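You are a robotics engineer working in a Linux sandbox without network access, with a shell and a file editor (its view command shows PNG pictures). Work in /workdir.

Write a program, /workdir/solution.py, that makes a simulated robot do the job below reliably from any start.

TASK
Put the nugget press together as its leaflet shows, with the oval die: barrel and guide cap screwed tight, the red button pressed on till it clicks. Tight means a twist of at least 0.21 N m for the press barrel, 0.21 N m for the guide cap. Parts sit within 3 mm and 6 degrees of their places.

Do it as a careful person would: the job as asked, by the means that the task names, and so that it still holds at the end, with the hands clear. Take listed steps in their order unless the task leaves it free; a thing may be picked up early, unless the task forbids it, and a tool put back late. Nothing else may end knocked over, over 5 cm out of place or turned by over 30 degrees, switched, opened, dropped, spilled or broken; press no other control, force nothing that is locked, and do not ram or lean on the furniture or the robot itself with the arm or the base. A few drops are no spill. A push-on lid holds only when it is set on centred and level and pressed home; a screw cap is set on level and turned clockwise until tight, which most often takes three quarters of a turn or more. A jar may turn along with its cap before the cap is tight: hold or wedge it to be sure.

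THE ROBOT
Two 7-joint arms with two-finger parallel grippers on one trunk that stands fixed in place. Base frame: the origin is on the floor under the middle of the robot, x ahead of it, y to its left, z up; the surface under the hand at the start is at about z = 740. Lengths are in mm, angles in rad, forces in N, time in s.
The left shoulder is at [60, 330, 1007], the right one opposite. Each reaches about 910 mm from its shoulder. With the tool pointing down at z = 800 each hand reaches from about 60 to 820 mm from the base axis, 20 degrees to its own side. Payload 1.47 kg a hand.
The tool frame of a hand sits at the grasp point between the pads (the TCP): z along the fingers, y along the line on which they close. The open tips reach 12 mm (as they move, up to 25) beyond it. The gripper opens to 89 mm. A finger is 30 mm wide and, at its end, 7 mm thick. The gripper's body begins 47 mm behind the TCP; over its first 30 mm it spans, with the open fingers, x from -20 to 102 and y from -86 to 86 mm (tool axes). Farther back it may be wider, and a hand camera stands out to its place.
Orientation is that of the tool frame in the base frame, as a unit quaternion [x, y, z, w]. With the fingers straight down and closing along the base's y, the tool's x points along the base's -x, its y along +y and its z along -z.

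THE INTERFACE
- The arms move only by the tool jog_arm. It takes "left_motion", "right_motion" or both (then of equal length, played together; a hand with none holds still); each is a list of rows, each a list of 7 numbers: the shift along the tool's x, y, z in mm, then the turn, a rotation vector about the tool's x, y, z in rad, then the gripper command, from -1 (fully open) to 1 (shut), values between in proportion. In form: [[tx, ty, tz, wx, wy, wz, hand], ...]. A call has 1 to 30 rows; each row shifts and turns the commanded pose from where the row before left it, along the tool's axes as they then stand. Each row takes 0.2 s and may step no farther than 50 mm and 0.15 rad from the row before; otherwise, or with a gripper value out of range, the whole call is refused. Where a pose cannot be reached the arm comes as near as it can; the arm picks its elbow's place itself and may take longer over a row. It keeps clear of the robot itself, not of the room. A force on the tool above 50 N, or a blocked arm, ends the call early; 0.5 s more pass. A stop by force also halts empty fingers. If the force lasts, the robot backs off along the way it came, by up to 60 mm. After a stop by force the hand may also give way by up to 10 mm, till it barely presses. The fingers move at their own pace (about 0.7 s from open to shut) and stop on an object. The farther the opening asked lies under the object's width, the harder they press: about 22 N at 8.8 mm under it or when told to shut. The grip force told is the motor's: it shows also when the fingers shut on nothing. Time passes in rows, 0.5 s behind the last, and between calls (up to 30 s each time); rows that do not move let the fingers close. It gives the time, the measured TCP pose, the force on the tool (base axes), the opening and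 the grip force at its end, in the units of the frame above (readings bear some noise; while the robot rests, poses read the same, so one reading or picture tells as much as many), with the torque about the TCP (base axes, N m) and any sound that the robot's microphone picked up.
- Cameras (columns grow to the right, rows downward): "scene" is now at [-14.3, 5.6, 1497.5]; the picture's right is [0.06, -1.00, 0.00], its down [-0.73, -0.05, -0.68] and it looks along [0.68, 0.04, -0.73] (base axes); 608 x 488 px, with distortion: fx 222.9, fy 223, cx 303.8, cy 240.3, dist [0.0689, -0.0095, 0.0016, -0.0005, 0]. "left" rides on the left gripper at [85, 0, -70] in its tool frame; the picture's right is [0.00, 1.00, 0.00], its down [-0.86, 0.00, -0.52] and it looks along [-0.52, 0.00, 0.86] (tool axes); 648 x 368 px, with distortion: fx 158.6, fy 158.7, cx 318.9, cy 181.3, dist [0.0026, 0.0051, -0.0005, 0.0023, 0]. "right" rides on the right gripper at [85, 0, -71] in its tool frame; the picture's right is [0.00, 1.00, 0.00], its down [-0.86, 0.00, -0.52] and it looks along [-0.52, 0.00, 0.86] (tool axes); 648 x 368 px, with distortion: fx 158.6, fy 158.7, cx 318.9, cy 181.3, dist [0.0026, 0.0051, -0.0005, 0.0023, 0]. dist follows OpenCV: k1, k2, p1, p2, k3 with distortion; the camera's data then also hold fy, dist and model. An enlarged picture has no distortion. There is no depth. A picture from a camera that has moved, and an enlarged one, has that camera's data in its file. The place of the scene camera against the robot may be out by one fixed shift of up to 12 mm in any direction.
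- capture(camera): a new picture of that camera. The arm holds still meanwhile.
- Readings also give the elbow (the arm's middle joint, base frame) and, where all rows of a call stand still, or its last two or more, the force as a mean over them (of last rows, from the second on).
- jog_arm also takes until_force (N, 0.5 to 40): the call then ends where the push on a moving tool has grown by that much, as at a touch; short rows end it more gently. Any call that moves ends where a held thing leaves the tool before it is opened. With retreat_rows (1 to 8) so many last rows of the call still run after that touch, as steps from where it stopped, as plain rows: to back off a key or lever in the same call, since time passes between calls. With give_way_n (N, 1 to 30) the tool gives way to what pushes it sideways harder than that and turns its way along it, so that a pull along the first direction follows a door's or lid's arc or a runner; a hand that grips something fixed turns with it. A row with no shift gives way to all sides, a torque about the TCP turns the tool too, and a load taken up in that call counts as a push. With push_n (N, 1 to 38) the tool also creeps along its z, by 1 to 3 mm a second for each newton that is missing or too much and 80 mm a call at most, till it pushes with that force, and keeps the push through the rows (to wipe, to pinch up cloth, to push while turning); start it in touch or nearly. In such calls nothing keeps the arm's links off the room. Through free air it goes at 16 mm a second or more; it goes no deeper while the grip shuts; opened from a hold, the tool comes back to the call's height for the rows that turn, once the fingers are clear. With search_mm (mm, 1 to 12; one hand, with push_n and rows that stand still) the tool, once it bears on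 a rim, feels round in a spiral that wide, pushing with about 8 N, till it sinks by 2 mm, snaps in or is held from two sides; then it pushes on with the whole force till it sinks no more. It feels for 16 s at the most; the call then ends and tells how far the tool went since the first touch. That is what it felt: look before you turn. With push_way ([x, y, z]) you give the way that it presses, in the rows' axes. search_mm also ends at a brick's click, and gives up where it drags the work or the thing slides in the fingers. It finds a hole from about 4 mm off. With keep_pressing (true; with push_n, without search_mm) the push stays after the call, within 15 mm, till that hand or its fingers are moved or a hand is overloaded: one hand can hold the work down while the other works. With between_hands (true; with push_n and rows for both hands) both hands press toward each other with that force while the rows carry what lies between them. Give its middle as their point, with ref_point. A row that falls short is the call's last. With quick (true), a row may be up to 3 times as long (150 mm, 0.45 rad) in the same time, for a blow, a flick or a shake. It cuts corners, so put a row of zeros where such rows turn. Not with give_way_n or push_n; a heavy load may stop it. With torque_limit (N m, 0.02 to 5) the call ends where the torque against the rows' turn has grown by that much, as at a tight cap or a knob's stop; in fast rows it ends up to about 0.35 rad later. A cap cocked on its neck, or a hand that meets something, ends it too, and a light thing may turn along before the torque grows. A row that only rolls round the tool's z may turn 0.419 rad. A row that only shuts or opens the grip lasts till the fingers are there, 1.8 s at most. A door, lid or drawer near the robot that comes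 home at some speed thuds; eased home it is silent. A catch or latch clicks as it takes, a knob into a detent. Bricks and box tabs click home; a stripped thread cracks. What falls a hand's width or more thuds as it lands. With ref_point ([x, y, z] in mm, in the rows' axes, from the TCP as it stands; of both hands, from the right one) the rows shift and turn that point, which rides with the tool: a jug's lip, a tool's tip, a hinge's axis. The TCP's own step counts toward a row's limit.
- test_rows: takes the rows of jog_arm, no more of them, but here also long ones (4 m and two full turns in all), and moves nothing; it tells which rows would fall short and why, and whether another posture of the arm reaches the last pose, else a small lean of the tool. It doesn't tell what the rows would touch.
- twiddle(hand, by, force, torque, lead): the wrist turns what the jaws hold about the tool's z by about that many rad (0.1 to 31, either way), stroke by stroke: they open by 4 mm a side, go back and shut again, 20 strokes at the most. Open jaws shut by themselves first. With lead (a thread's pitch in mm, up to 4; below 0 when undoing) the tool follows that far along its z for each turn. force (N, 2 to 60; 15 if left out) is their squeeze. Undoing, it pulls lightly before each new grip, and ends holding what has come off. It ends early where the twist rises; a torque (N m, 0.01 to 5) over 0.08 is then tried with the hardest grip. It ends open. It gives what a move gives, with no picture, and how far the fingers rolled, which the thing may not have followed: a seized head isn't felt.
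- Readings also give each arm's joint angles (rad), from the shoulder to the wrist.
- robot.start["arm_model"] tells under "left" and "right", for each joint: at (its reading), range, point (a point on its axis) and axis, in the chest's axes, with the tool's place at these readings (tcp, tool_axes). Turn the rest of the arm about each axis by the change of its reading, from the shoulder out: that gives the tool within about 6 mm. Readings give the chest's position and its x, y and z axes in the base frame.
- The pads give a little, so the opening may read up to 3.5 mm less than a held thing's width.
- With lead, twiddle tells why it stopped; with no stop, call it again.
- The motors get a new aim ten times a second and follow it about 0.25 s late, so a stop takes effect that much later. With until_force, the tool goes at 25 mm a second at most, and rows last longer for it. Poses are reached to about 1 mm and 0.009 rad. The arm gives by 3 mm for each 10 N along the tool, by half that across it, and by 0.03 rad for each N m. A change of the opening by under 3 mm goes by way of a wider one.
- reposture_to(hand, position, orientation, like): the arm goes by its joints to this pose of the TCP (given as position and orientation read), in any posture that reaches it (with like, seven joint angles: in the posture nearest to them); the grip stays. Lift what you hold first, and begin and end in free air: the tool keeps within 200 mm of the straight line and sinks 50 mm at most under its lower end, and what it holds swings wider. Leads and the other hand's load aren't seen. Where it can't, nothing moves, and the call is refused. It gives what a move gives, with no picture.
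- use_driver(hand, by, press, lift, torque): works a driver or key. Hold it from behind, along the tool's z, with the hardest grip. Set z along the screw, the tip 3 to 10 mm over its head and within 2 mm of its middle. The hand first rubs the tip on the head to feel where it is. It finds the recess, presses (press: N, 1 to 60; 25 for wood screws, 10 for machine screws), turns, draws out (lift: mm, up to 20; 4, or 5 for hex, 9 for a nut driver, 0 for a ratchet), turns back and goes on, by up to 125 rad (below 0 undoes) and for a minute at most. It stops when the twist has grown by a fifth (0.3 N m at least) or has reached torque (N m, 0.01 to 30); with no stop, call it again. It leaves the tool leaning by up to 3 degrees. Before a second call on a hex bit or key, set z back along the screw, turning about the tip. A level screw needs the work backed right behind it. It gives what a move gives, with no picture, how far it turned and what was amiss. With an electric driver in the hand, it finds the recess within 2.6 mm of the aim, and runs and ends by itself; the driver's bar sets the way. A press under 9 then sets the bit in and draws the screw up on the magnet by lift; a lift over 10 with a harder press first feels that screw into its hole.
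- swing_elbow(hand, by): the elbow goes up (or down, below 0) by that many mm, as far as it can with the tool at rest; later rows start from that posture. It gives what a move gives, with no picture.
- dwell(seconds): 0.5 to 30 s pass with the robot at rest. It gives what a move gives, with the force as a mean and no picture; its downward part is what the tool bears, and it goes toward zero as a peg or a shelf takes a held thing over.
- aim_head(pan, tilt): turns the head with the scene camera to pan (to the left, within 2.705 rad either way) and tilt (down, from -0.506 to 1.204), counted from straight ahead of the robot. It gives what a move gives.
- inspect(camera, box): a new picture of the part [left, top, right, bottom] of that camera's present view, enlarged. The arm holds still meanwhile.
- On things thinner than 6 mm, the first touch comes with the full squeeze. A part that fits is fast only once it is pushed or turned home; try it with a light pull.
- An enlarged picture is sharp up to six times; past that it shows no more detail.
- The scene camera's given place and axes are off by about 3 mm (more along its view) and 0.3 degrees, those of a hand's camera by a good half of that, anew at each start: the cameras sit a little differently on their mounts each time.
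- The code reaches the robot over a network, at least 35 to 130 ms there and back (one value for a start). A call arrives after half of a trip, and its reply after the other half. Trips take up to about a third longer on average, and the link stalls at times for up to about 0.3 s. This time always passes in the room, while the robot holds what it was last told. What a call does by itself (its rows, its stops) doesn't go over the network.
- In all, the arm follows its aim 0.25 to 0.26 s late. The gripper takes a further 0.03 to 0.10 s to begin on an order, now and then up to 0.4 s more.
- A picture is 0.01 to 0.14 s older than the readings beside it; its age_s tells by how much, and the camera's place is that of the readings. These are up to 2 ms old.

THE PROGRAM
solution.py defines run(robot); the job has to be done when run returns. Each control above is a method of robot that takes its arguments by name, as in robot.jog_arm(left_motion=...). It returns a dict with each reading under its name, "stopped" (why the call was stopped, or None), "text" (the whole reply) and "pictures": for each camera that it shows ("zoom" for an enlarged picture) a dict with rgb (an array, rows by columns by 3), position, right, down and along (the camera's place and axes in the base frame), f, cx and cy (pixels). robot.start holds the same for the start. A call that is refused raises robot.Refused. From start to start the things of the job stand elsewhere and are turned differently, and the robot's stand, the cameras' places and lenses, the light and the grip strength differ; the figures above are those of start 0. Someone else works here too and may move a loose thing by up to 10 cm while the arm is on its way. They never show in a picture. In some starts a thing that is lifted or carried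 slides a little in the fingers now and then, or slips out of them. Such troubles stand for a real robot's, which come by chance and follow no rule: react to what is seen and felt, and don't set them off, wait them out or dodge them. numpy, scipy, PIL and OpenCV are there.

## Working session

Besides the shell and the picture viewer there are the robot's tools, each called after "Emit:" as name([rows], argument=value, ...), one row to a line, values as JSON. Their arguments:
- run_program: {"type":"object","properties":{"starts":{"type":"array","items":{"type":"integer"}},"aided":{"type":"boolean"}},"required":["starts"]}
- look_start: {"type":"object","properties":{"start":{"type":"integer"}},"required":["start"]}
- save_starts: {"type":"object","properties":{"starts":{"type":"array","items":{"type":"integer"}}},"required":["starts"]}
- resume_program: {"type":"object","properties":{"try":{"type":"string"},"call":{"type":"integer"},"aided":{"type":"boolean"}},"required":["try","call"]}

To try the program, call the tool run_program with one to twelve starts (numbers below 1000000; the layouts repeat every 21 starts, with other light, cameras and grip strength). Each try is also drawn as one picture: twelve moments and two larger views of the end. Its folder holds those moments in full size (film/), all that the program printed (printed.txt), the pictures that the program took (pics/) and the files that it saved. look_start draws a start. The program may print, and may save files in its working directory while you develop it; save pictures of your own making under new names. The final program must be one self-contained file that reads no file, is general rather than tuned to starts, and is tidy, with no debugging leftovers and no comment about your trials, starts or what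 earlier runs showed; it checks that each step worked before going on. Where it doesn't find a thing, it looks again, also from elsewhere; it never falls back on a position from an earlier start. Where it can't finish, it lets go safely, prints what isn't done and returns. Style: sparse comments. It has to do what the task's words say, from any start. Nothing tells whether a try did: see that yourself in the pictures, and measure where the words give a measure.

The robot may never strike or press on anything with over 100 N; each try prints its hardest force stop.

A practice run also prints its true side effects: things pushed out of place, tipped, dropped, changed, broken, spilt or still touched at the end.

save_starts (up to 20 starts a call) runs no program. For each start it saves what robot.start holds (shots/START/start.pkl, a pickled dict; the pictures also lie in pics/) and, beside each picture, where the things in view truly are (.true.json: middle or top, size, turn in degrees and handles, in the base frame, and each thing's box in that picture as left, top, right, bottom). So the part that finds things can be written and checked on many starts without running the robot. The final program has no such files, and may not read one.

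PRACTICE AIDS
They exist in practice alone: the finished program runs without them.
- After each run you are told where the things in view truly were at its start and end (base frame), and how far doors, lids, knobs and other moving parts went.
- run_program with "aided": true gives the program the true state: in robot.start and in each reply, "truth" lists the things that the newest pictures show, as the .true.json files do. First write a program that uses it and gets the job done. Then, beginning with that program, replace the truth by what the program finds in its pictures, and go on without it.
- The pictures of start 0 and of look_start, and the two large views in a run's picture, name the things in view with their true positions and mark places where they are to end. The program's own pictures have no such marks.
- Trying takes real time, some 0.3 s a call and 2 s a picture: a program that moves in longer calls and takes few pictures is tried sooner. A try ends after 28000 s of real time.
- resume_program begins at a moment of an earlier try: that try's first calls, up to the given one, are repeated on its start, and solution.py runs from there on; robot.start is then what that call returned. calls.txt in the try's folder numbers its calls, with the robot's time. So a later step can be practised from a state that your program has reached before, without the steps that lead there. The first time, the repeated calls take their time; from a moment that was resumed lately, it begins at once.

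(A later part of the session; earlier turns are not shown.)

```bash
cd /workdir && ls && wc -l src/*.py && cat build.sh
```

```text
__pycache__
build.sh
dev
pics
runs
shots
solution.py
src
src_v1
src_v2a
start0
tr.py
  277 src/a_geom.py
   73 src/b_models.py
  408 src/c_vision.py
  280 src/d_motion.py
  211 src/e_bench.py
  193 src/f_plan.py
  359 src/g_job.py
 1801 total
#!/bin/bash
# build.sh dev [extra.py] | final
cd /workdir
if [ "$1" = final ]; then cat src/*.py | grep -v '# DBG$' > solution.py
else cat src/*.py dev/hooks.py $2 > solution.py; fi
python -m py_compile solution.py && wc -l solution.py
```

```bash
cd /workdir && cat src/g_job.py
```

```text
# ---------------------------------------------------------------- the job

class Job:
    def __init__(self, robot):
        self.rig = Rig(robot)
        self.bench = Bench(self.rig)
        self.done, self.fast, self.attempts = [], set(), Counter()

    def berths(self, part):
        """The poses in which a part may be on the press, its seat first."""
        seat = self.bench.stand @ part.seat
        if part.thing is PAN:
            return [seat @ shift(-back) @ yaw(turn) for back in range(0, 90, 6) for turn in (0, -5, 5)]
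        return [raised(seat, height) @ yaw(turn) for height in np.arange(0, part.mouth + 2 - part.seat[2, 3], 3)
                for turn in np.arange(0, part.thing.period or 1, 10 if part.thing is DIE else 6)]

    def entered(self, part, pose):
        return tilt(pose) < 12 and any(norm(place(pose) - place(berth)) < 8 for berth in self.berths(part))

    def placed(self, part, share):
        """Whether a part is in its place, within a share of 3 mm and 6 degrees, and fast if it has to be."""
        if part.thing not in self.bench.poses or (part.screwed or part.thing is BUTTON) and part not in self.fast:
            return False
        off = inv(self.bench.stand @ part.seat) @ self.bench.poses[part.thing]
        turn = abs(wrap(heading(off), part.thing.period)) if part.thing.period else 0
        return norm(place(off) * [1, 1, 0.7]) < 3 * share and max(tilt(off), turn) < 6 * share

    def routes(self, part):
        """The ways onto the press: the part's poses, from the first in free air on."""
        seat, pose = self.bench.stand @ part.seat, self.bench.poses[part.thing]
        if part.thing is PAN:
            return [[seat @ shift(x, 0, z) for x, z in ((-100, 6), (-35, 6), (-25, 2), (0, 0))]]
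        turns = range(0, 360, part.thing.period or 10)
        if self.entered(part, pose):
            turns = [heading(inv(seat) @ pose)]
            turns = np.round(np.divide(turns, 180)) * 180 if part.thing.period else turns
        ends = [raised(seat @ yaw(turn), part.stop - part.seat[2, 3]) for turn in turns]
        return [[raised(end, part.mouth + 16 - part.stop), end] + [end @ yaw(-STROKE)] * part.screwed for end in ends]

    def choose(self, options):
        """The first of the options that the arm can carry out; kinds that have been tried before cost more."""
        def kind(_, side, grip, route):
            return side, grip.thing, round(grip.cost, 1), round(azimuth_of(route[0] @ grip.pose) / 30)

        self.bench.park()
        options = sorted(options, key=lambda option: option[0] + self.attempts[kind(*option)] ** 2)
        for option in options[:8] + options[8:120:4]:
            _, side, grip, route = option
            hand, pose, others = self.rig.hands[side], self.bench.poses[grip.thing], self.bench.things(grip.thing)
            start, tools = pose @ grip.pose, [step @ grip.pose for step in route]
            above = raised(start, hover(pose, grip))
            approach = next(courses(side, hand.pose, above, self.bench.things(), round(grip.opening)))
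            approach = [*thinned(approach[1:], 7), start]
            ways = itertools.islice(courses(side, start, tools[0], others, round(grip.width), grip), 5)
            if hand.reaches(approach) and any(hand.reaches([*approach, *thinned(way[1:], 15), *tools]) for way in ways):
                print("  plan", grip.thing.name, side, grip.width, "az/lean", [(round(azimuth_of(t)), round(lean_of(t))) for t in (start, tools[0])], show(route[-1]), cpu())  # DBG
                self.attempts[kind(*option)] += 1
                return hand, grip, route
            print("  no reach", side, [(round(azimuth_of(t)), round(lean_of(t))) for t in (start, tools[0])], LAST[0]["text"][:160])  # DBG
        return None

    def grasp(self, hand, grip, loose):
        """Takes hold of a thing; one that lies loose is looked at twice on the way down."""
        thing, bench = grip.thing, self.bench
        height = hover(bench.poses[thing], grip)
        hand.grip(grip.opening)
        tool = bench.poses[thing] @ grip.pose
        hand.travel(raised(tool, height), bench.things(), then=[tool])
        for level, span, next_level in ((height, 10, 5), (5, 4, 0)):
            if loose:
                bench.track(hand.view(carry(bench.poses[thing], thing.middle), thing.radius + 3 * span), thing, span)
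            tool = bench.poses[thing] @ grip.pose
            hand.settle(raised(tool, level))
            if not hand.feel(raised(tool, next_level), speed=5 if next_level else 2):
                hand.lift(1)
                if hand.pose[2, 3] > tool[2, 3] + 5:
                    del bench.poses[thing]
                    raise Trouble(f"the fingers met something on their way to the {thing.name}")
            elif not next_level:
                hand.settle(tool)
        print("  at grip", place(hand.pose) - place(tool), hand.read("contact_force"))  # DBG
        hand.grip(0)
        print("  width", hand.width, hand.read("grip_force"), hand.read("contact_force"))  # DBG
        held = inv(hand.pose) @ bench.poses.pop(thing)
        if abs(hand.width - grip.width) > 4:
            raise Trouble(f"the fingers missed the {thing.name}")
        held[1, 3] = inv(grip.pose)[1, 3]
        hand.load = replace(grip, pose=inv(held))

    def weigh_up(self, hand):
        """Looks how the part lies in the fingers, in which it may have slid and turned."""
        thing, others = hand.load.thing, self.bench.things()
        view = hand.view(carry(hand.held, thing.middle), thing.radius + 15)
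        axes, slack = yaw(azimuth_of(hand.pose)), [1.5, 0.4, 1.0, 0.3, 1.5, 2]
        match, pose = best_of([view], thing, [hand.held], slack, others, axes)
        print("  held", round(match, 2), show(pose), "was", show(hand.held)); true(thing.name)  # DBG
        if match < 0.9 * clarity(thing):
            pad, offsets = carry(hand.pose, [0, 0, 15]), carry(axes, spread(14, 0, 10, 1) - [0, 0, 4])
            slid = ranked(result for angle in range(-21, 22, 3) for result in peaks(
                [view], thing, about(pad, spin(axes[:3, 1] * angle)) @ hand.held, offsets, 1, others, 2))
            match, pose = best([(match + 0.1, pose), best_of([view], thing, slid[:6], slack, others, axes)])
            print("  slid?", round(match, 2), show(pose))  # DBG
        if match < 0.37:
            raise Trouble(f"the {thing.name} has shifted in the fingers")
        hand.load.pose = inv(pose) @ hand.pose

    def release(self, hand, opening=None):
        grip, pose = hand.load, hand.held
        self.bench.poses[grip.thing], hand.load = pose, None
        hand.grip(opening or grip.opening)
        hand.lift(hover(pose, grip))

    def set_down(self, hand, route):
        thing = hand.load.thing
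        hand.travel(route[0] @ hand.load.pose, self.bench.things(), then=[route[1] @ hand.load.pose])
        self.lower(hand, route[1])
        print("  set down", show(hand.held), hand.read("contact_force"))  # DBG
        self.release(hand)
        self.bench.examine(thing, self.bench.poses[thing])

    def move_aside(self, part):
        """Moves a part to a free place, standing it up as far as it can; tells whether there was a way."""
        lane = [] if self.done or part.thing is PAN else [(LANE, self.bench.stand)]
        plan = self.choose(Planner(part, self.bench).removals(self.bench.poses[part.thing], lane))
        if plan:
            hand, grip, route = plan
            self.grasp(hand, grip, loose=True)
            hand.lift(12)
            self.set_down(hand, route)
        return bool(plan)

    def free_hands(self):
        """Puts down whatever a hand still holds after a mishap."""
        for hand in self.rig.hands.values():
            if hand.load and hand.width > 3:
                hand.load = replace(hand.load, width=round(hand.width))
                part = next(part for part in PARTS if part.thing is hand.load.thing)
                if not self.entered(part, hand.held):
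                    planner, others = Planner(part, self.bench), self.bench.things()
                    options = cheapest(planner.landings(hand.side, hand.load, planner.spots(hand.held, others), others))
                    for *_, route in options[:10]:
                        if hand.reaches([step @ hand.load.pose for step in route]):
                            self.set_down(hand, route)
                            break
                    else:
                        hand.feel(raised(hand.pose, TABLE - hand.pose[2, 3]))
            if hand.load or hand.opening == 0:
                hand.load = None
                hand.grip(min(hand.width + 22, 89))
                hand.lift(30)

    def lower(self, hand, pose):
        """Lowers the part until it bears; tells whether it got about as far as the pose."""
        goal = pose @ hand.load.pose
        if hand.pose[2, 3] > goal[2, 3] + 8:
            hand.feel(raised(goal, 5), speed=3)
        for _ in range(3):
            if hand.push < 4:
                hand.feel(raised(goal, -4), speed=1.5)
            print("  lowered", show(hand.held), hand.read("contact_force"))  # DBG
            if hand.pose[2, 3] < goal[2, 3] + 3.5:
                break
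        return hand.pose[2, 3] < goal[2, 3] + 7

    def slide_in(self, hand, route):
        tools = [step @ hand.load.pose for step in route]
        hand.feel(*tools[1:3], speed=4)
        hand.feel(raised(tools[3], 2), speed=2)
        print("  slid", show(hand.held), hand.read("contact_force"))  # DBG
        if norm(place(hand.pose)[:2] - place(tools[3])[:2]) > 6:
            return False
        return self.lower(hand, route[3])

    def stroke(self, hand, begin, angle, pace, limit):
        """One clockwise stroke along the thread; gives the angle turned and whether the torque stopped it."""
        before, axis = azimuth_of(hand.pose), place(self.bench.stand)
        arc = [raised(turned(begin, axis, -a), -PITCH * a / 360) for a in np.linspace(0, angle, 8)[1:]]
        why = hand.follow(paced([hand.pose, *arc], 3, pace), torque_limit=limit)
        print("  twist", round(before - azimuth_of(hand.pose)), why and why[:16], hand.read("contact_force"), hand.read("wrist_torque") * 100, hand.width)  # DBG
        return before - azimuth_of(hand.pose), "torque" in (why or "") or abs(hand.read("wrist_torque")[2]) > 0.3

    def regrip(self, hand, begin):
        load, hand.load = hand.load, None
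        hand.grip(load.opening)
        hand.move([begin])
        hand.settle(begin)
        hand.grip(0)
        hand.load = load

    def screw(self, hand, part, start):
        """Turns the part stroke by stroke until it is tight."""
        top, travel = start @ hand.load.pose, start[2, 3] - TABLE - part.seat[2, 3]
        begin, total = raised(top, -0.7), 0.0
        for _ in range(18):
            angle, tight = self.stroke(hand, begin, STROKE, 5 if PITCH * total / 360 < travel - 1 else 2.8, 0.3)
            total += angle
            begin = raised(top, -min(PITCH * total / 360, travel))
            self.regrip(hand, begin)
            if tight:
                angle, tight = self.stroke(hand, begin, 22, 0.85, 0.45)
                total += angle
                if tight:
                    print("  tight after", round(total))  # DBG
                    self.fast.add(part)
                    return
                self.regrip(hand, begin)

    def unscrew(self, hand, part):
        """Undoes a part that has got tight before it was home."""
        begin = turned(hand.pose, place(self.bench.stand), -STROKE)
        for _ in range(11):
            self.regrip(hand, begin)
            self.stroke(hand, begin, -STROKE, 5, 1.0)
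            begin = raised(begin, PITCH * STROKE / 360)
        self.fast.discard(part)

    def install(self, part):
        """Puts a part on the press, or puts it right there; tells whether there was a way."""
        thing, pose = part.thing, self.bench.poses[part.thing]
        plan = self.choose(Planner(part, self.bench).deliveries(pose, part.grips(), self.routes(part)))
        if not plan:
            return False
        hand, grip, route = plan
        entered = self.entered(part, pose)
        self.grasp(hand, grip, loose=not entered)
        if entered and part.screwed and part in self.fast:
            self.unscrew(hand, part)
            entered = False
        elif entered and thing is not PAN:
            route[1] = raised(route[1], min(0, pose[2, 3] - route[1][2, 3]))
        elif not entered:
            hand.lift(12)
        for miss in ((0, 0), (0, 0), (1.5, 0), (-1.5, 0), (0, 1.5), (0, -1.5)):
            steps = [shift(*miss) @ step for step in route]
            if entered and thing is PAN:
                hand.feel(raised(hand.pose, 2), steps[0] @ hand.load.pose, force=8)
            if not entered or thing is PAN:
                hand.travel(steps[0] @ hand.load.pose, self.bench.things(), [step @ hand.load.pose for step in steps])
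                self.weigh_up(hand)
                hand.settle(steps[0] @ hand.load.pose)
            if self.slide_in(hand, steps) if thing is PAN else self.lower(hand, steps[1]):
                break
            entered = thing is PAN
            if not entered:
                hand.feel(steps[0] @ hand.load.pose, force=8)
        else:
            raise Trouble(f"the {thing.name} does not go on")
        if part.screwed:
            self.screw(hand, part, route[1])
        if thing is BUTTON:
            hand.feel(raised(hand.pose, -10), force=6, speed=1)
            self.fast.add(part)
        self.release(hand, part.width + 10 if thing is DIE else None)
        return True

    def true_up(self, die):
        """Presses on the die with two fingertips, and so seats it in the ring and turns it into line."""
        pose, seat = self.bench.poses[DIE], self.bench.stand @ die.seat
        pose = shift(*place(pose)) @ yaw(heading(pose))
        turn = np.clip(wrap(heading(seat) - heading(pose), 180), -40, 40)
        goal = shift(*place(seat)[:2], pose[2, 3]) @ yaw(heading(pose) + turn)
        tips = replace(die, width=6, bites=[(-10, 8, 25)]).grips()
        plan = self.choose(Planner(die, self.bench).deliveries(pose, tips, [[goal]]))
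        if not plan:
            return False
        hand, grip, _ = plan
        hand.grip(grip.opening)
        hand.travel(raised(pose @ grip.pose, 25), self.bench.things())
        hand.settle(raised(pose @ grip.pose, 25))
        hand.feel(raised(pose @ grip.pose, -22), force=3, speed=2)
        print("  rub", show(hand.pose), hand.read("contact_force"))  # DBG
        hand.feel(*(step @ inv(pose) @ hand.pose for step in blend(pose, goal, np.linspace(0.2, 1, 5))), force=8, speed=1)
        hand.lift(30)
        return True

    def in_lane(self, pan):
        """The parts that stand in the way of sliding the pan in."""
        steps = self.routes(pan)[0]
        body = np.vstack([PAN.skin[:500], carry(pan.grips()[0].pose, hand_skin(50))])
        swept = carry(blend(steps[0], steps[-1], np.linspace(0, 1, 12) ** 2), body).reshape(-1, 3)
        return [part for part in PARTS[1:] if part not in self.done and part.thing in self.bench.poses
                and clearance(swept, [(part.thing, self.bench.poses[part.thing])]) < 2.5]

    def beside(self, part):
        """The loose parts close to a part, the closest first."""
        points = carry(self.bench.poses[part.thing], part.thing.skin[:300])
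        gaps = {other: clearance(points, [(other.thing, self.bench.poses[other.thing])], 70) for other in PARTS
                if other is not part and other not in self.done and other.thing in self.bench.poses}
        return [other for other in sorted(gaps, key=gaps.get) if gaps[other] < 70]

    def check(self, part):
        berths = self.berths(part)
        self.bench.examine(part.thing, berths[0], berths)

    def advance(self, part):
        """Does the next thing that brings a part nearer to its seat."""
        thing, bench = part.thing, self.bench
        self.free_hands()
        if not (thing in bench.poses and self.entered(part, bench.poses[thing])):
            halves = bench.refresh([NOODLE_DIE, *(other.thing for other in PARTS if other not in self.done)], thing)
            if thing not in bench.poses:
                bench.find(halves, thing, self.berths(part))
                if self.placed(part, 0.7):
                    return
        for other in self.in_lane(part)[:1] if thing is PAN else ():
            if self.move_aside(other) or any(self.move_aside(next_to) for next_to in self.beside(other)):
                return
        if thing is DIE and self.entered(part, bench.poses[thing]) and self.true_up(part) or self.install(part):
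            self.check(part)
        elif not any(self.move_aside(other) for other in [part, *self.beside(part)]):
            del bench.poses[thing]
            raise Lost(f"no hand can take the {thing.name}")

    def complete(self, part):
        tries = 0
        while not self.placed(part, 0.72 if tries < 3 else 1):
            if tries >= 16:
                raise Trouble(f"the {part.thing.name} could not be put in its place")
            tries += 1
            print(part.thing.name, CALLS, cpu(), self.rig.readings["clock"])  # DBG
            try:
                self.advance(part)
            except Trouble as trouble:
                print("TROUBLE", CALLS, [(h.side, show(h.pose), h.width) for h in self.rig.hands.values() if not h.parked])  # DBG
                print(f"Trying again: {trouble}.")
                tries += 5 * isinstance(trouble, Lost)

    def prepare(self):
        for hand in self.rig.hands.values():
            hand.take_posture()
        self.bench.find_stand()
        halves = self.bench.overview()
        self.bench.find_leaflet(halves)
        for thing in (DIE, NOODLE_DIE, BOARD, BARREL, PISTON, CAP, PAN, SLEEVE, HANDLE, BUTTON):
            self.bench.survey(halves, thing, 0.4)
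        self.bench.calibrate()

    def work(self):
        self.prepare()
        for part in PARTS:
            self.complete(part)
            self.done.append(part)
        for part in PARTS:
            if part.thing in (PAN, HANDLE):
                self.check(part)
                self.complete(part)


def run(robot):
    job = Job(robot)
    for step in (job.work, job.free_hands, job.bench.park):
        try:
            step()
        except Trouble as trouble:
            print(f"Stopped: {trouble}.")
    missing = [part.thing.name for part in PARTS if not job.placed(part, 1)]
    print(f"Not in place: {', '.join(missing)}." if missing else "The press is put together.")
```

```bash
cd /workdir && cat src/f_plan.py
```

```text
# ---------------------------------------------------------------- planning

@dataclass(eq=False)
class Part:
    """Heights are those of the part's foot above the table."""
    thing: Thing
    seat: np.ndarray  # its final pose in the stand's frame
    mouth: float      # where it meets what it goes on or into
    stop: float       # where lowering it ends
    width: float      # between the pads
    bites: list       # the pads' lowest corner, ahead of the part's axis and above its foot, and the hand's lean
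    holds: list       # other places to take it by: a frame with y between the pads, and the width there
    side: float = 0   # its tilt when it lies on its side, if it can
    screwed: bool = False

    def grips(self):
        """The grips by which it can be put on the press."""
        azimuths = {PAN: [0], HANDLE: [0, 180]}.get(self.thing, range(0, 360, 10))
        tip = shift(15, 0, -tip_depth(self.width))
        return [Grip(self.thing, yaw(azimuth) @ shift(x, 0, z) @ leaning(0, lean) @ tip, self.width, 0.5 * rank)
                for azimuth in azimuths for rank, (x, z, lean) in enumerate(self.bites)]

    def handholds(self, pose):
        """The grips from above by which it can be moved, however it lies."""
        azimuths = [0, 180] if self.thing in (PAN, HANDLE) else np.arange(0, 360, 20)
        grips = []
        for (frame, width), x, depth in itertools.product(self.holds, (0, -9, 9), (8, 4)):
            tools = yaw(azimuths)[:, None] @ frame @ leaning(0, np.arange(0, 360, 10))
            for tool in tools.reshape(-1, 4, 4) @ shift(x, 0, depth - tip_depth(width)):
                _, roll, down = (pose @ tool)[2, :3]
                if abs(roll) < 0.45 and down < -0.25:
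                    grips.append(Grip(self.thing, tool, width, 1 + 6 * abs(roll) + abs(x) / 15 + 3 / depth))
        return grips


def across(z, width):
    return shift(z=z), width


def endways(length):
    return shift(z=length / 2) @ spin([90, 0, 0]), length


def bites(z, *leans):
    return [(-2, z, lean) for lean in leans]


PARTS = [
    Part(PAN, shift(0.5, 0, 14), 14, 14, 28, [(-73, 3.5, 30), (-74, 3.5, 22), (-69, 3.5, 42), (-62, 3.5, 58)],
         [across(12, 75), (shift(-65, 0, 14), 28)]),
    Part(DIE, shift(z=50) @ yaw(90), 64, 63, 52.5, bites(1, 25, 32), [across(4.5, 52.5)]),
    Part(BARREL, shift(z=56), 64, 62, 55.5, bites(33, 30, 38), [across(42, 55.5), across(20, 58), endways(66)], 90, True),
    Part(PISTON, shift(z=56), 122, 56, 9.5, bites(80, 30, 38), [across(45, 9.5), across(70, 9.5), across(7, 48)], 100),
    Part(CAP, shift(z=113), 178, 119, 62.5, bites(1.5, 35, 42), [across(6, 62.5), across(20, 33.5), endways(26)], 0, True),
    Part(SLEEVE, shift(z=139), 178, 139, 19, bites(1.5, 35, 28, 42), [across(7, 19), endways(14)], 90),
    Part(HANDLE, shift(z=153) @ yaw(90), 178, 153, 22, bites(1.5, 35, 42, 49, 56),
         [across(7, 22), (shift(30, 0, 7), 22), endways(14)]),
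    Part(BUTTON, shift(z=168), 178, 168, 21, bites(3, 35, 28, 42), [across(7, 21), endways(15.5)], 90)]
PITCH, STROKE = 3.0, 70.0
LANE = Thing("lane", [Slab((-190, -75), (-45, 45), (0, 20))], spacing=8)


def hover(pose, grip):
    """How far a hand has to rise from a grip to be clear above the thing."""
    fingers = carry(pose @ grip.pose, hand_corners(grip.opening))
    return carry(pose, grip.thing.skin[:500])[:, 2].max() - fingers[:, 2].min() + 25


def cheapest(options):
    return sorted((option for option in options if option[0] < np.inf), key=lambda option: option[0])


class Planner:
    """Weighs the ways to take a part and to bring it somewhere. An option is (cost, side, grip, route)."""

    def __init__(self, part, bench):
        self.part, self.stand, self.things, self.costs = part, bench.stand, bench.things(part.thing), {}

    @staticmethod
    def posture(side, tool):
        """The cost of a stretched arm and a twisted wrist."""
        far, turn = stretch(side, tool), twist(side, tool)
        return 4 * ramp(far, 590, 638) ** 2 + (turn / 80) ** 2 if far < 638 and turn < 110 else np.inf

    def crowding(self, tool, grip):
        """The cost of having little room for the open hand."""
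        key = grip.width, np.round(tool + 1e-3, 1).tobytes()
        if key not in self.costs:
            points = carry(raised(tool, 4), hand_skin(grip.opening))
            rooms = np.array([clearance(points, [thing], 15) for thing in self.things])
            cost = 5 * np.sum(ramp(rooms, 15, 2) ** 2) + ramp(clearance(points, [(NEIGHBOURS, self.stand)]), 10, -15)
            free = rooms.min() > 2 and clearance(carry(tool, WRIST_SKIN), [(TABLES, self.stand)]) > 10
            self.costs[key] = cost if free else np.inf
        return self.costs[key]

    def strain(self, side, tools, grip):
        cost = max(self.posture(side, tool) for tool in tools)
        return cost + max(self.crowding(tool, grip) for tool in tools) if cost < np.inf else cost

    def pick(self, side, pose, grip):
        """The cost of coming down on the part and taking it."""
        top = hover(pose, grip)
        tools = [raised(pose @ grip.pose, height) for height in (0, top / 2, top, top + 40, top + 80)]
        cost = grip.cost + self.strain(side, tools[:3], grip)
        if cost == np.inf or any(self.crowding(tool, grip) == np.inf for tool in tools[3:]):
            return np.inf
        points = np.vstack([carry(tool, hand_skin(grip.opening)) for tool in tools[:2]])
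        return cost if clearance(points, [(grip.thing, pose)]) > 1.5 else np.inf

    @staticmethod
    def within_reach(pose, grips):
        for grip, side in itertools.product(grips, SIDE):
            tool = pose @ grip.pose
            if Planner.posture(side, tool) < np.inf and carry(tool, hand_corners(grip.width))[:, 2].min() > TABLE - 0.5:
                yield side, grip

    def deliveries(self, pose, grips, routes):
        """The options for taking the part along one of the routes, the best first."""
        options = []
        for side, grip in self.within_reach(pose, grips):
            cost = self.pick(side, pose, grip)
            for route in routes if cost < np.inf else ():
                turn = abs(azimuth_of(route[0] @ grip.pose) - azimuth_of(pose @ grip.pose))
                strain = self.strain(side, [step @ grip.pose for step in route], grip)
                options.append((cost + strain + turn / 180, side, grip, route))
        print("  options", sum(o[0] < np.inf for o in options), sorted(round(float(o[0]), 1) for o in options)[:3], cpu())  # DBG
        return cheapest(options)

    def releases(self, grip):
        """The best few (cost, pose at the origin) in which to let the part go: best where it ends upright."""
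        thing, leans = grip.thing, np.arange(-44.0, 87, 2)
        tools = leaning(0, leans)
        poses = tools @ inv(grip.pose)
        tilts = np.minimum(tilt(poses), 180 - tilt(poses)) if thing.flips else tilt(poses)
        basin = np.degrees(np.arctan2(thing.high[1], thing.middle[2])) * (1.0 if thing is CAP else 0.55)
        feet = carry(poses, thing.skin[:1500])[..., 2].min(1)
        lowest = np.minimum(feet, carry(tools, hand_corners(grip.width))[..., 2].min(1) - 1)
        costs = np.select([tilts < basin, abs(tilts - self.part.side) < 10, tilts > 170],
                          [tilts / basin * 2 + (tilts / basin) ** 6 * 6, 12 + abs(tilts - self.part.side) / 5, 24], np.inf)
        costs += np.where(feet - lowest < 18, (feet - lowest) / 3, np.inf) + 3 * ramp(abs(leans - 25), 30, 65) ** 2
        found = []
        while len(found) < 3 and costs.min() < np.inf:
            index = costs.argmin()
            middle = carry(poses[index], thing.middle)
            found.append((costs[index], shift(-middle[0], -middle[1], TABLE - lowest[index]) @ poses[index]))
            costs[abs(leans - leans[index]) < 9] = np.inf
        return found

    def spots(self, pose, others):
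        """A dozen free places on the table, each with a cost."""
        free = Relief(others, 3).heights < TABLE + 1
        points = carry(self.stand, lattice(np.arange(-180, 21, 10), np.arange(-220, 221, 10), [0]))
        rooms = 2 * cv2.distanceTransform(free.astype(np.uint8), cv2.DIST_L2, 5)[Relief.cells(points)]
        ways, spots = norm(points[:, :2] - place(pose)[:2]) / 120, []
        for index in np.argsort(ways + 6 * ramp(rooms - self.part.thing.high[1], 50, 0)):
            if len(spots) < 12 and all(norm(points[index, :2] - spot) > 40 for _, spot in spots):
                spots.append((ways[index], points[index, :2]))
        return spots

    def landings(self, side, grip, spots, others, bound=np.inf):
        """The options for setting the part down, turned so that it is easy to take again."""
        options, thing = [], grip.thing
        for (cost, rest), (way, spot), azimuth in itertools.product(self.releases(grip), spots, range(-90, 91, 30)):
            there = shift(*spot) @ yaw(azimuth) @ rest
            total = cost + way + self.posture(side, there @ grip.pose)
            if thing in (PAN, HANDLE) or abs(tilt(there) - self.part.side) < 10 < self.part.side:
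                total += abs(wrap(heading(there @ pitch(-tilt(there))), thing.period or 180)) / 25
            if total < bound:
                room = clearance(carry(there, thing.skin[:300]), others, 40)
                total += 5 * ramp(room, 40, 8) ** 2 + self.crowding(there @ grip.pose, grip) if room > 8 else np.inf
                options.append((total, side, grip, [raised(there, 20), there]))
                bound = min(bound, total + 1.5)
        return options

    def removals(self, pose, keep_clear):
        """The options for moving the part to a free place, and for standing it up if it has fallen."""
        others, options, hopes = [*self.things, *keep_clear], [], []
        for side, grip in self.within_reach(pose, self.part.grips() + self.part.handholds(pose)):
            release = min((cost for cost, _ in self.releases(grip)), default=np.inf)
            hopes.append((grip.cost + self.posture(side, pose @ grip.pose) + release, side, grip))
        spots, tried = self.spots(pose, others), 0
        for _, side, grip in cheapest(hopes):
            cost = self.pick(side, pose, grip)
            if cost < np.inf:
                found = cheapest(self.landings(side, grip, spots, others))[:2]
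                options += [(cost + total, *rest) for total, *rest in found]
                tried += 1
            if tried >= 15 and len(options) >= 24:
                break
        print("  removals", len(hopes), tried, sorted(round(float(o[0]), 1) for o in options)[:5], cpu())  # DBG
        return cheapest(options)
```

```bash
cd /workdir && cat src/a_geom.py src/b_models.py
```

```text
"""Assembles the nugget press: pan, oval die, barrel, piston, cap, sleeve, handle, button.

Things are found by fitting edge models to enlarged pictures. The press stands too far away for an
upright hand, so the hands work leaning forward, with their cameras looking down on what they hold.
Lengths are in mm and angles in degrees.
"""
import itertools
from collections import Counter
from contextlib import suppress
from dataclasses import dataclass, replace
from functools import cache, cached_property

import cv2
import numpy as np
from scipy.spatial.transform import Rotation

TABLE = 740.0
UP = np.array([0.0, 0.0, 1.0])
SIDE = {"left": 1, "right": -1}


# ---------------------------------------------------------------- poses

def shift(x=0.0, y=0.0, z=0.0):
    pose = np.eye(4)
    pose[:3, 3] = x, y, z
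    return pose


def spin(rotvec):
    pose = np.tile(np.eye(4), (*np.shape(rotvec)[:-1], 1, 1))
    pose[..., :3, :3] = Rotation.from_rotvec(rotvec, degrees=True).as_matrix()
    return pose


def yaw(angle):
    return spin(np.multiply.outer(angle, [0, 0, 1]))


def pitch(angle):
    return spin(np.multiply.outer(angle, [0, 1, 0]))


def inv(pose):
    return np.linalg.inv(pose)


def place(pose):
    return pose[..., :3, 3].copy()


def carry(pose, points):
    """Points moved by a pose, or by each of a stack of poses."""
    origin = place(pose) if pose.ndim == 2 else place(pose)[:, None]
    return np.asarray(points, float) @ pose[..., :3, :3].swapaxes(-1, -2) + origin


def about(point, turn):
    return shift(*point) @ turn @ shift(*-np.asarray(point, float))


def heading(pose):
    return np.degrees(np.arctan2(pose[1, 0], pose[0, 0]))


def tilt(pose):
    return np.degrees(np.arccos(np.clip(pose[..., 2, 2], -1, 1)))


def turn_between(a, b):
    return Rotation.from_matrix(a[:3, :3].T @ b[:3, :3]).as_rotvec(degrees=True)


def blend(a, b, share):
    pose = a @ spin(np.multiply.outer(share, turn_between(a, b)))
    pose[..., :3, 3] = place(a) + np.multiply.outer(share, place(b) - place(a))
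    return pose


def raised(pose, height):
    return shift(z=height) @ pose


def turned(pose, pivot, angle):
    return about(pivot, yaw(angle)) @ pose


def wrap(angle, period=360):
    return (angle + period / 2) % period - period / 2


def ramp(value, start, full):
    return np.clip((value - start) / (full - start), 0, 1)


def norm(vectors):
    return np.linalg.norm(vectors, axis=-1)


def unit(vectors):
    return vectors / np.maximum(norm(vectors), 1e-9)[..., None]


# ---------------------------------------------------------------- shapes
# A shape has a signed distance and edges: rows of point, tangent and the radius it is rounded by.

def loop(outline, z, spacing, radius=0.0):
    closed = np.vstack([outline, outline[:1]])
    along = np.r_[0, np.cumsum(norm(np.diff(closed, axis=0)))]
    at = np.linspace(0, along[-1], max(16, int(along[-1] / spacing)), endpoint=False)

    def sample(s):
        s = s % along[-1]
        return np.c_[np.interp(s, along, closed[:, 0]), np.interp(s, along, closed[:, 1]), np.full(len(s), z)]

    return np.c_[sample(at), unit(sample(at + 0.5) - sample(at - 0.5)), np.full(len(at), radius)]


def ellipse(a, b):
    t = np.linspace(0, 2 * np.pi, 180, endpoint=False)
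    return np.c_[a * np.cos(t), b * np.sin(t)]


def extruded(flat, z, z0, z1):
    high = np.abs(z - (z0 + z1) / 2) - (z1 - z0) / 2
    return np.minimum(np.maximum(flat, high), 0) + np.hypot(np.maximum(flat, 0), np.maximum(high, 0))


class Lathe:
    """A closed (radius, height) profile, turned. Corners listed in `faint` give no edge."""

    def __init__(self, *profile, faint=()):
        self.profile, self.faint = np.array(profile, float), faint

    def distance(self, p):
        r, z = np.hypot(p[..., 0], p[..., 1]), p[..., 2]
        least, inside = np.inf, False
        for (r0, z0), (r1, z1) in zip(self.profile, np.roll(self.profile, -1, 0)):
            if r0 == r1 == 0:
                continue
            t = np.clip(((r - r0) * (r1 - r0) + (z - z0) * (z1 - z0)) / ((r1 - r0) ** 2 + (z1 - z0) ** 2), 0, 1)
            least = np.minimum(least, np.hypot(r - r0 - t * (r1 - r0), z - z0 - t * (z1 - z0)))
            if z0 != z1:
                inside = inside ^ (((z0 > z) != (z1 > z)) & (r < r0 + (z - z0) * (r1 - r0) / (z1 - z0)))
        return np.where(inside, -least, least)

    def edges(self, spacing):
        rows = [loop(ellipse(r, r), z, spacing) for i, (r, z) in enumerate(self.profile)
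                if r > 0 and i not in self.faint]
        for (r0, z0), (r1, z1) in zip(self.profile, self.profile[1:]):
            if r0 == r1 > 0 and z1 > z0:
                rows += [[[0, 0, z, 0, 0, 1, r0]] for z in np.arange(z0 + spacing / 2, z1, spacing)]
        return np.vstack(rows)


class Slab:
    """A box with its upright corners rounded by `corner` and all edges by `fillet`; its foot or top may be faint."""

    def __init__(self, x, y, z, corner=0.0, fillet=0.0, faint=()):
        self.middle, self.faint = np.array([np.mean(x), np.mean(y)]), faint
        self.corner, self.fillet, self.z = max(corner, fillet), fillet, z
        self.core = np.array([np.ptp(x), np.ptp(y)]) / 2 - self.corner

    def distance(self, p):
        q = np.abs(p[..., :2] - self.middle) - self.core
        flat = norm(np.maximum(q, 0)) + np.minimum(q.max(-1), 0) - self.corner + self.fillet
        return extruded(flat, p[..., 2], self.z[0] + self.fillet, self.z[1] - self.fillet) - self.fillet

    def edges(self, spacing):
        t = np.radians(np.arange(2.5, 360, 5))
        ring = np.c_[np.cos(t), np.sin(t)]
        outline = self.middle + np.sign(ring) * self.core + ring * (self.corner - self.fillet + 1e-3)
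        levels = self.z[0] + self.fillet, self.z[1] - self.fillet
        return np.vstack([loop(outline, z, spacing, self.fillet) for i, z in enumerate(levels) if i not in self.faint])


class Bore:
    """An upright hole of elliptic section."""

    def __init__(self, a, b, z):
        self.a, self.b, self.z = a, b, z

    def distance(self, p):
        flat = (np.hypot(p[..., 0] / self.a, p[..., 1] / self.b) - 1) * min(self.a, self.b)
        return extruded(flat, p[..., 2], self.z[0] - 2, self.z[1] + 2)

    def edges(self, spacing):
        return np.vstack([loop(ellipse(self.a, self.b), z, spacing / 2) for z in self.z])


class Thing:
    """A rigid thing with its origin on its axis, at its foot.

    `paint` gives colours at points of its skin, `marks` those that show only while it lies about.
    `period` is the turn after which it looks the same again, 0 if it is round; it `flips` if it has no right way up.
    """

    def __init__(self, name, solids, holes=(), paint=(), marks=(), period=0, flips=False, spacing=3.0):
        self.name, self.solids, self.holes, self.spacing = name, solids, holes, spacing
        self.paint, self.marks, self.period, self.flips = paint, marks, period, flips
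        edges = np.vstack([shape.edges(spacing) for shape in (*solids, *holes)])
        rounded = edges[edges[:, 6] > 0]
        self.edges = np.vstack([edges, rounded * [1, 1, 1, 1, 1, 1, -1]])
        reach = np.abs(edges[:, 6:]) * np.sqrt(1 - np.minimum(edges[:, 3:6] ** 2, 1))
        self.low, self.high = (edges[:, :3] - reach).min(0), (edges[:, :3] + reach).max(0)
        self.middle, self.radius = (self.low + self.high) / 2, norm(self.high - self.low) / 2

    def distance(self, p):
        d = np.min([solid.distance(p) for solid in self.solids], 0)
        for hole in self.holes:
            d = np.maximum(d, -hole.distance(p))
        return d

    @cached_property
    def skin(self):
        """Points all over the surface, in random order, so that the first few stand for all."""
        points = filled(zip(self.low, self.high), self.spacing / 2)
        return np.random.default_rng(0).permutation(points[np.abs(self.distance(points)) < self.spacing / 4])

    def tidy(self, pose):
        """Of the poses that look alike, the one that is the right way up and has its y axis level."""
        if self.flips and tilt(pose) > 90:
            pose = pose @ about(self.middle, pitch(180))
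        if not self.period and 3 < tilt(pose) < 177:
            pose = pose @ yaw(np.degrees(np.arctan2(-pose[2, 1], -pose[2, 0])))
        return pose


def dots(radius, z, count=12):
    t = np.linspace(0, 2 * np.pi, count, endpoint=False)
    return [(radius * np.cos(a), radius * np.sin(a), z) for a in t]


def lattice(xs, ys, zs):
    return np.stack(np.meshgrid(xs, ys, zs, indexing="ij"), -1).reshape(-1, 3).astype(float)


def filled(box, spacing):
    return lattice(*(np.linspace(low, high, int(np.ceil((high - low) / spacing)) + 1) for low, high in box))


def faces(boxes, spacing):
    """Points all over the faces of boxes."""
    blocks = [(filled(box, spacing), np.array(box)) for box in boxes]
    return np.vstack([points[np.any(points[..., None] == box, axis=(1, 2))] for points, box in blocks])


def clearance(points, things, enough=30):
    """The least distance from the points to the (thing, pose) pairs, if that is less than enough."""
    for thing, pose in things:
        local = carry(inv(pose), points)
        local = local[np.all((local > thing.low - enough) & (local < thing.high + enough), 1)]
        if len(local):
            enough = min(enough, thing.distance(local).min())
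    return enough


class Relief:
    """The heights of the things on the table, on a 2 mm grid, each widened by a margin."""

    def __init__(self, things, margin=0):
        self.heights = np.full((550, 800), TABLE, np.float32)
        for thing, pose in things:
            points = carry(pose, thing.skin)
            np.maximum.at(self.heights, self.cells(points), points[:, 2])
        self.heights = cv2.dilate(self.heights, cv2.getStructuringElement(cv2.MORPH_ELLIPSE, (margin | 1,) * 2))

    @staticmethod
    def cells(points):
        return np.clip(points[..., 0] / 2, 0, 549).astype(int), np.clip(points[..., 1] / 2 + 400, 0, 799).astype(int)

    def under(self, points):
        return self.heights[self.cells(points)]

    def rise(self, points):
        """How far a set of points has to rise to rest on top."""
        return np.max(self.under(points) - points[..., 2], -1)

# ---------------------------------------------------------------- the kit

STAND = Thing("stand", [
    Lathe((21, 46), (41, 46), (43, 48), (43, 62), (41, 64), (30.7, 64), (28.7, 62), (28.7, 55), (27.1, 55),
          (27.1, 50), (21, 50), faint=(0, 6, 7, 8)),
    Slab((-75, 55), (-65, 65), (0, 14), 16, 2),
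    Slab((-15, 15), (41, 56), (10, 62), 2, 2), Slab((-15, 15), (-56, -41), (10, 62), 2, 2)],
    paint=[("red", dots(35, 64) + list(lattice([-62, -50], [-52, 52], [14])))], period=360, spacing=4)
PAN = Thing("catch pan",
            [Slab((-42, 42), (-37.8, 37.8), (0, 20.7), 8.5), Slab((-62, -42), (-11.5, 11.5), (14.5, 15.5), faint=(0,)),
             Slab((-68.8, -61.4), (-13.8, 13.8), (6.5, 23), 1.5, 1.5)],
            [Slab((-41, 41), (-36.8, 36.8), (1, 20.7), 7.5, faint=(0,)),
             Slab((-35.5, 35.5), (-33.5, 33.5), (2.2, 23), 3.7, faint=(1,))],
            [("black", lattice([-66, -64], [-9, 0, 9], [23])),
             ("steel", [*lattice([-20, 20], [-20, 20], [2]), *lattice([-55, -49], [-5, 5], [15.5])])], period=360)
DIE = Thing("oval die", [Lathe((0, 0), (26.5, 0), (26.5, 6), (0, 6))], [Bore(19, 13.2, (0, 6))],
            [("yellow", dots(23, 6))], [("plain", dots(4, 3, 6))], period=180, flips=True)
NOODLE_DIE = Thing("noodle die", DIE.solids, paint=DIE.paint, flips=True)
BOARD = Thing("die board", [Slab((-85, 85), (-36, 36), (0, 7), 1, 1), Slab((-78, 78), (15, 21), (6, 14.5)),
                            Slab((-78, 78), (-21, -15), (6, 14.5))],
              paint=[("wood", lattice([-75, 0, 75], [-30, 30], [7]))], period=180, spacing=6)
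BARREL = Thing("barrel", [Lathe((25.5, 0), (27.5, 0), (27.5, 8), (29.5, 10), (29.5, 26), (28, 27.7), (28, 65),
                                (27, 66), (25.5, 66), faint=(2, 3, 6))],
               paint=[("steel", dots(26, 66) + dots(28, 45))])
PISTON = Thing("piston", [Lathe((0, 0), (23, 0), (24, 1), (24, 14), (5, 14), (5, 120), (3.4, 122), (0, 122),
                                faint=(1,))],
               marks=[("white", dots(17, 14))])
CAP = Thing("guide cap", [Lathe((28.5, 0), (31.3, 0), (31.3, 10.7), (29.6, 12.5), (17, 12.5), (17, 25), (16, 26),
                                (5.5, 26), (5.5, 9), (28.5, 9), faint=(4, 5))],
            paint=[("black", dots(24, 12.5) + dots(11, 26))])
SLEEVE = Thing("sleeve", [Lathe((6.6, 0), (9.5, 0), (9.5, 14), (6.6, 14), (5.6, 13), (5.6, 1))],
               paint=[("green", dots(8, 14) + dots(9.5, 7))], flips=True, spacing=1.5)
HANDLE = Thing("handle", [Slab((-54, 54), (-11.1, 11.1), (0, 14), 8, 3)], [Bore(5.6, 5.6, (0, 14))],
               [("wood", lattice([-44, -28, -12, 12, 28, 44], [-5, 5], [13]))], [("dark", dots(2, 14, 4))],
               period=180, flips=True)
BUTTON = Thing("button", [Lathe((5.5, 0), (10.5, 0), (10.5, 12), (8, 15.5), (0, 15.5), (0, 10), (5.5, 10))],
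               paint=[("red", dots(5, 15.5, 6) + dots(10.5, 6))], spacing=1.5)
LEAFLET = Thing("leaflet", [Slab((0, 310), (-213, 213), (-3, 0), faint=(0,))],
                [Slab((7.5, 303), (-203.7, 203.7), (-0.1, 0), faint=(0,))], period=360, spacing=7)
NEIGHBOURS = Thing("other kits", [Slab((-260, 130), (-600, -300), (0, 45)), Slab((-260, 130), (275, 600), (0, 45)),
                                  Slab((-260, 130), (385, 600), (0, 105))], spacing=50)
TABLES = Thing("tables", [Slab((-232, 130), (-600, 600), (-90, 0)), Slab((-600, 130), (-600, -265), (-90, 0))],
               spacing=50)


# ---------------------------------------------------------------- the hand

def tip_depth(opening):
    return np.interp(opening, [20, 40, 60, 75, 89], [25, 23.5, 20, 16.5, 12])


def finger_boxes(opening):
    y, z = opening / 2, tip_depth(opening)
    half = [((-15, 15), (y, y + 7), (z - 38, z)), ((-9, 9), (y + 7, y + 14), (z - 40, z - 7)),
            ((-14, 14), (y + 1, y + 22), (z - 56, z - 38)), ((-8, 8), (y + 14, y + 43), (z - 85, z - 48))]
    return half + [(x, (-y[1], -y[0]), z) for x, y, z in half]


PALM = [((-22, 22), (-46, 46), (-80, -47)), ((-36, 36), (-46, 46), (-150, -80))]
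FITTINGS = [((66, 103), (-15, 15), (-100, -55)), ((-53, -22), (-16, 16), (-112, -76))]
WRIST = [((-45, 45), (-45, 45), (-290, -150)), ((-118, -45), (-42, 42), (-289, -205))]
WRIST_SKIN = faces(WRIST, 25)


@cache
def hand_skin(opening, spacing=10):
    return np.vstack([faces(finger_boxes(opening) + PALM + FITTINGS, spacing), WRIST_SKIN])


@cache
def hand_corners(opening):
    return faces(finger_boxes(opening) + PALM + FITTINGS, 200)
```

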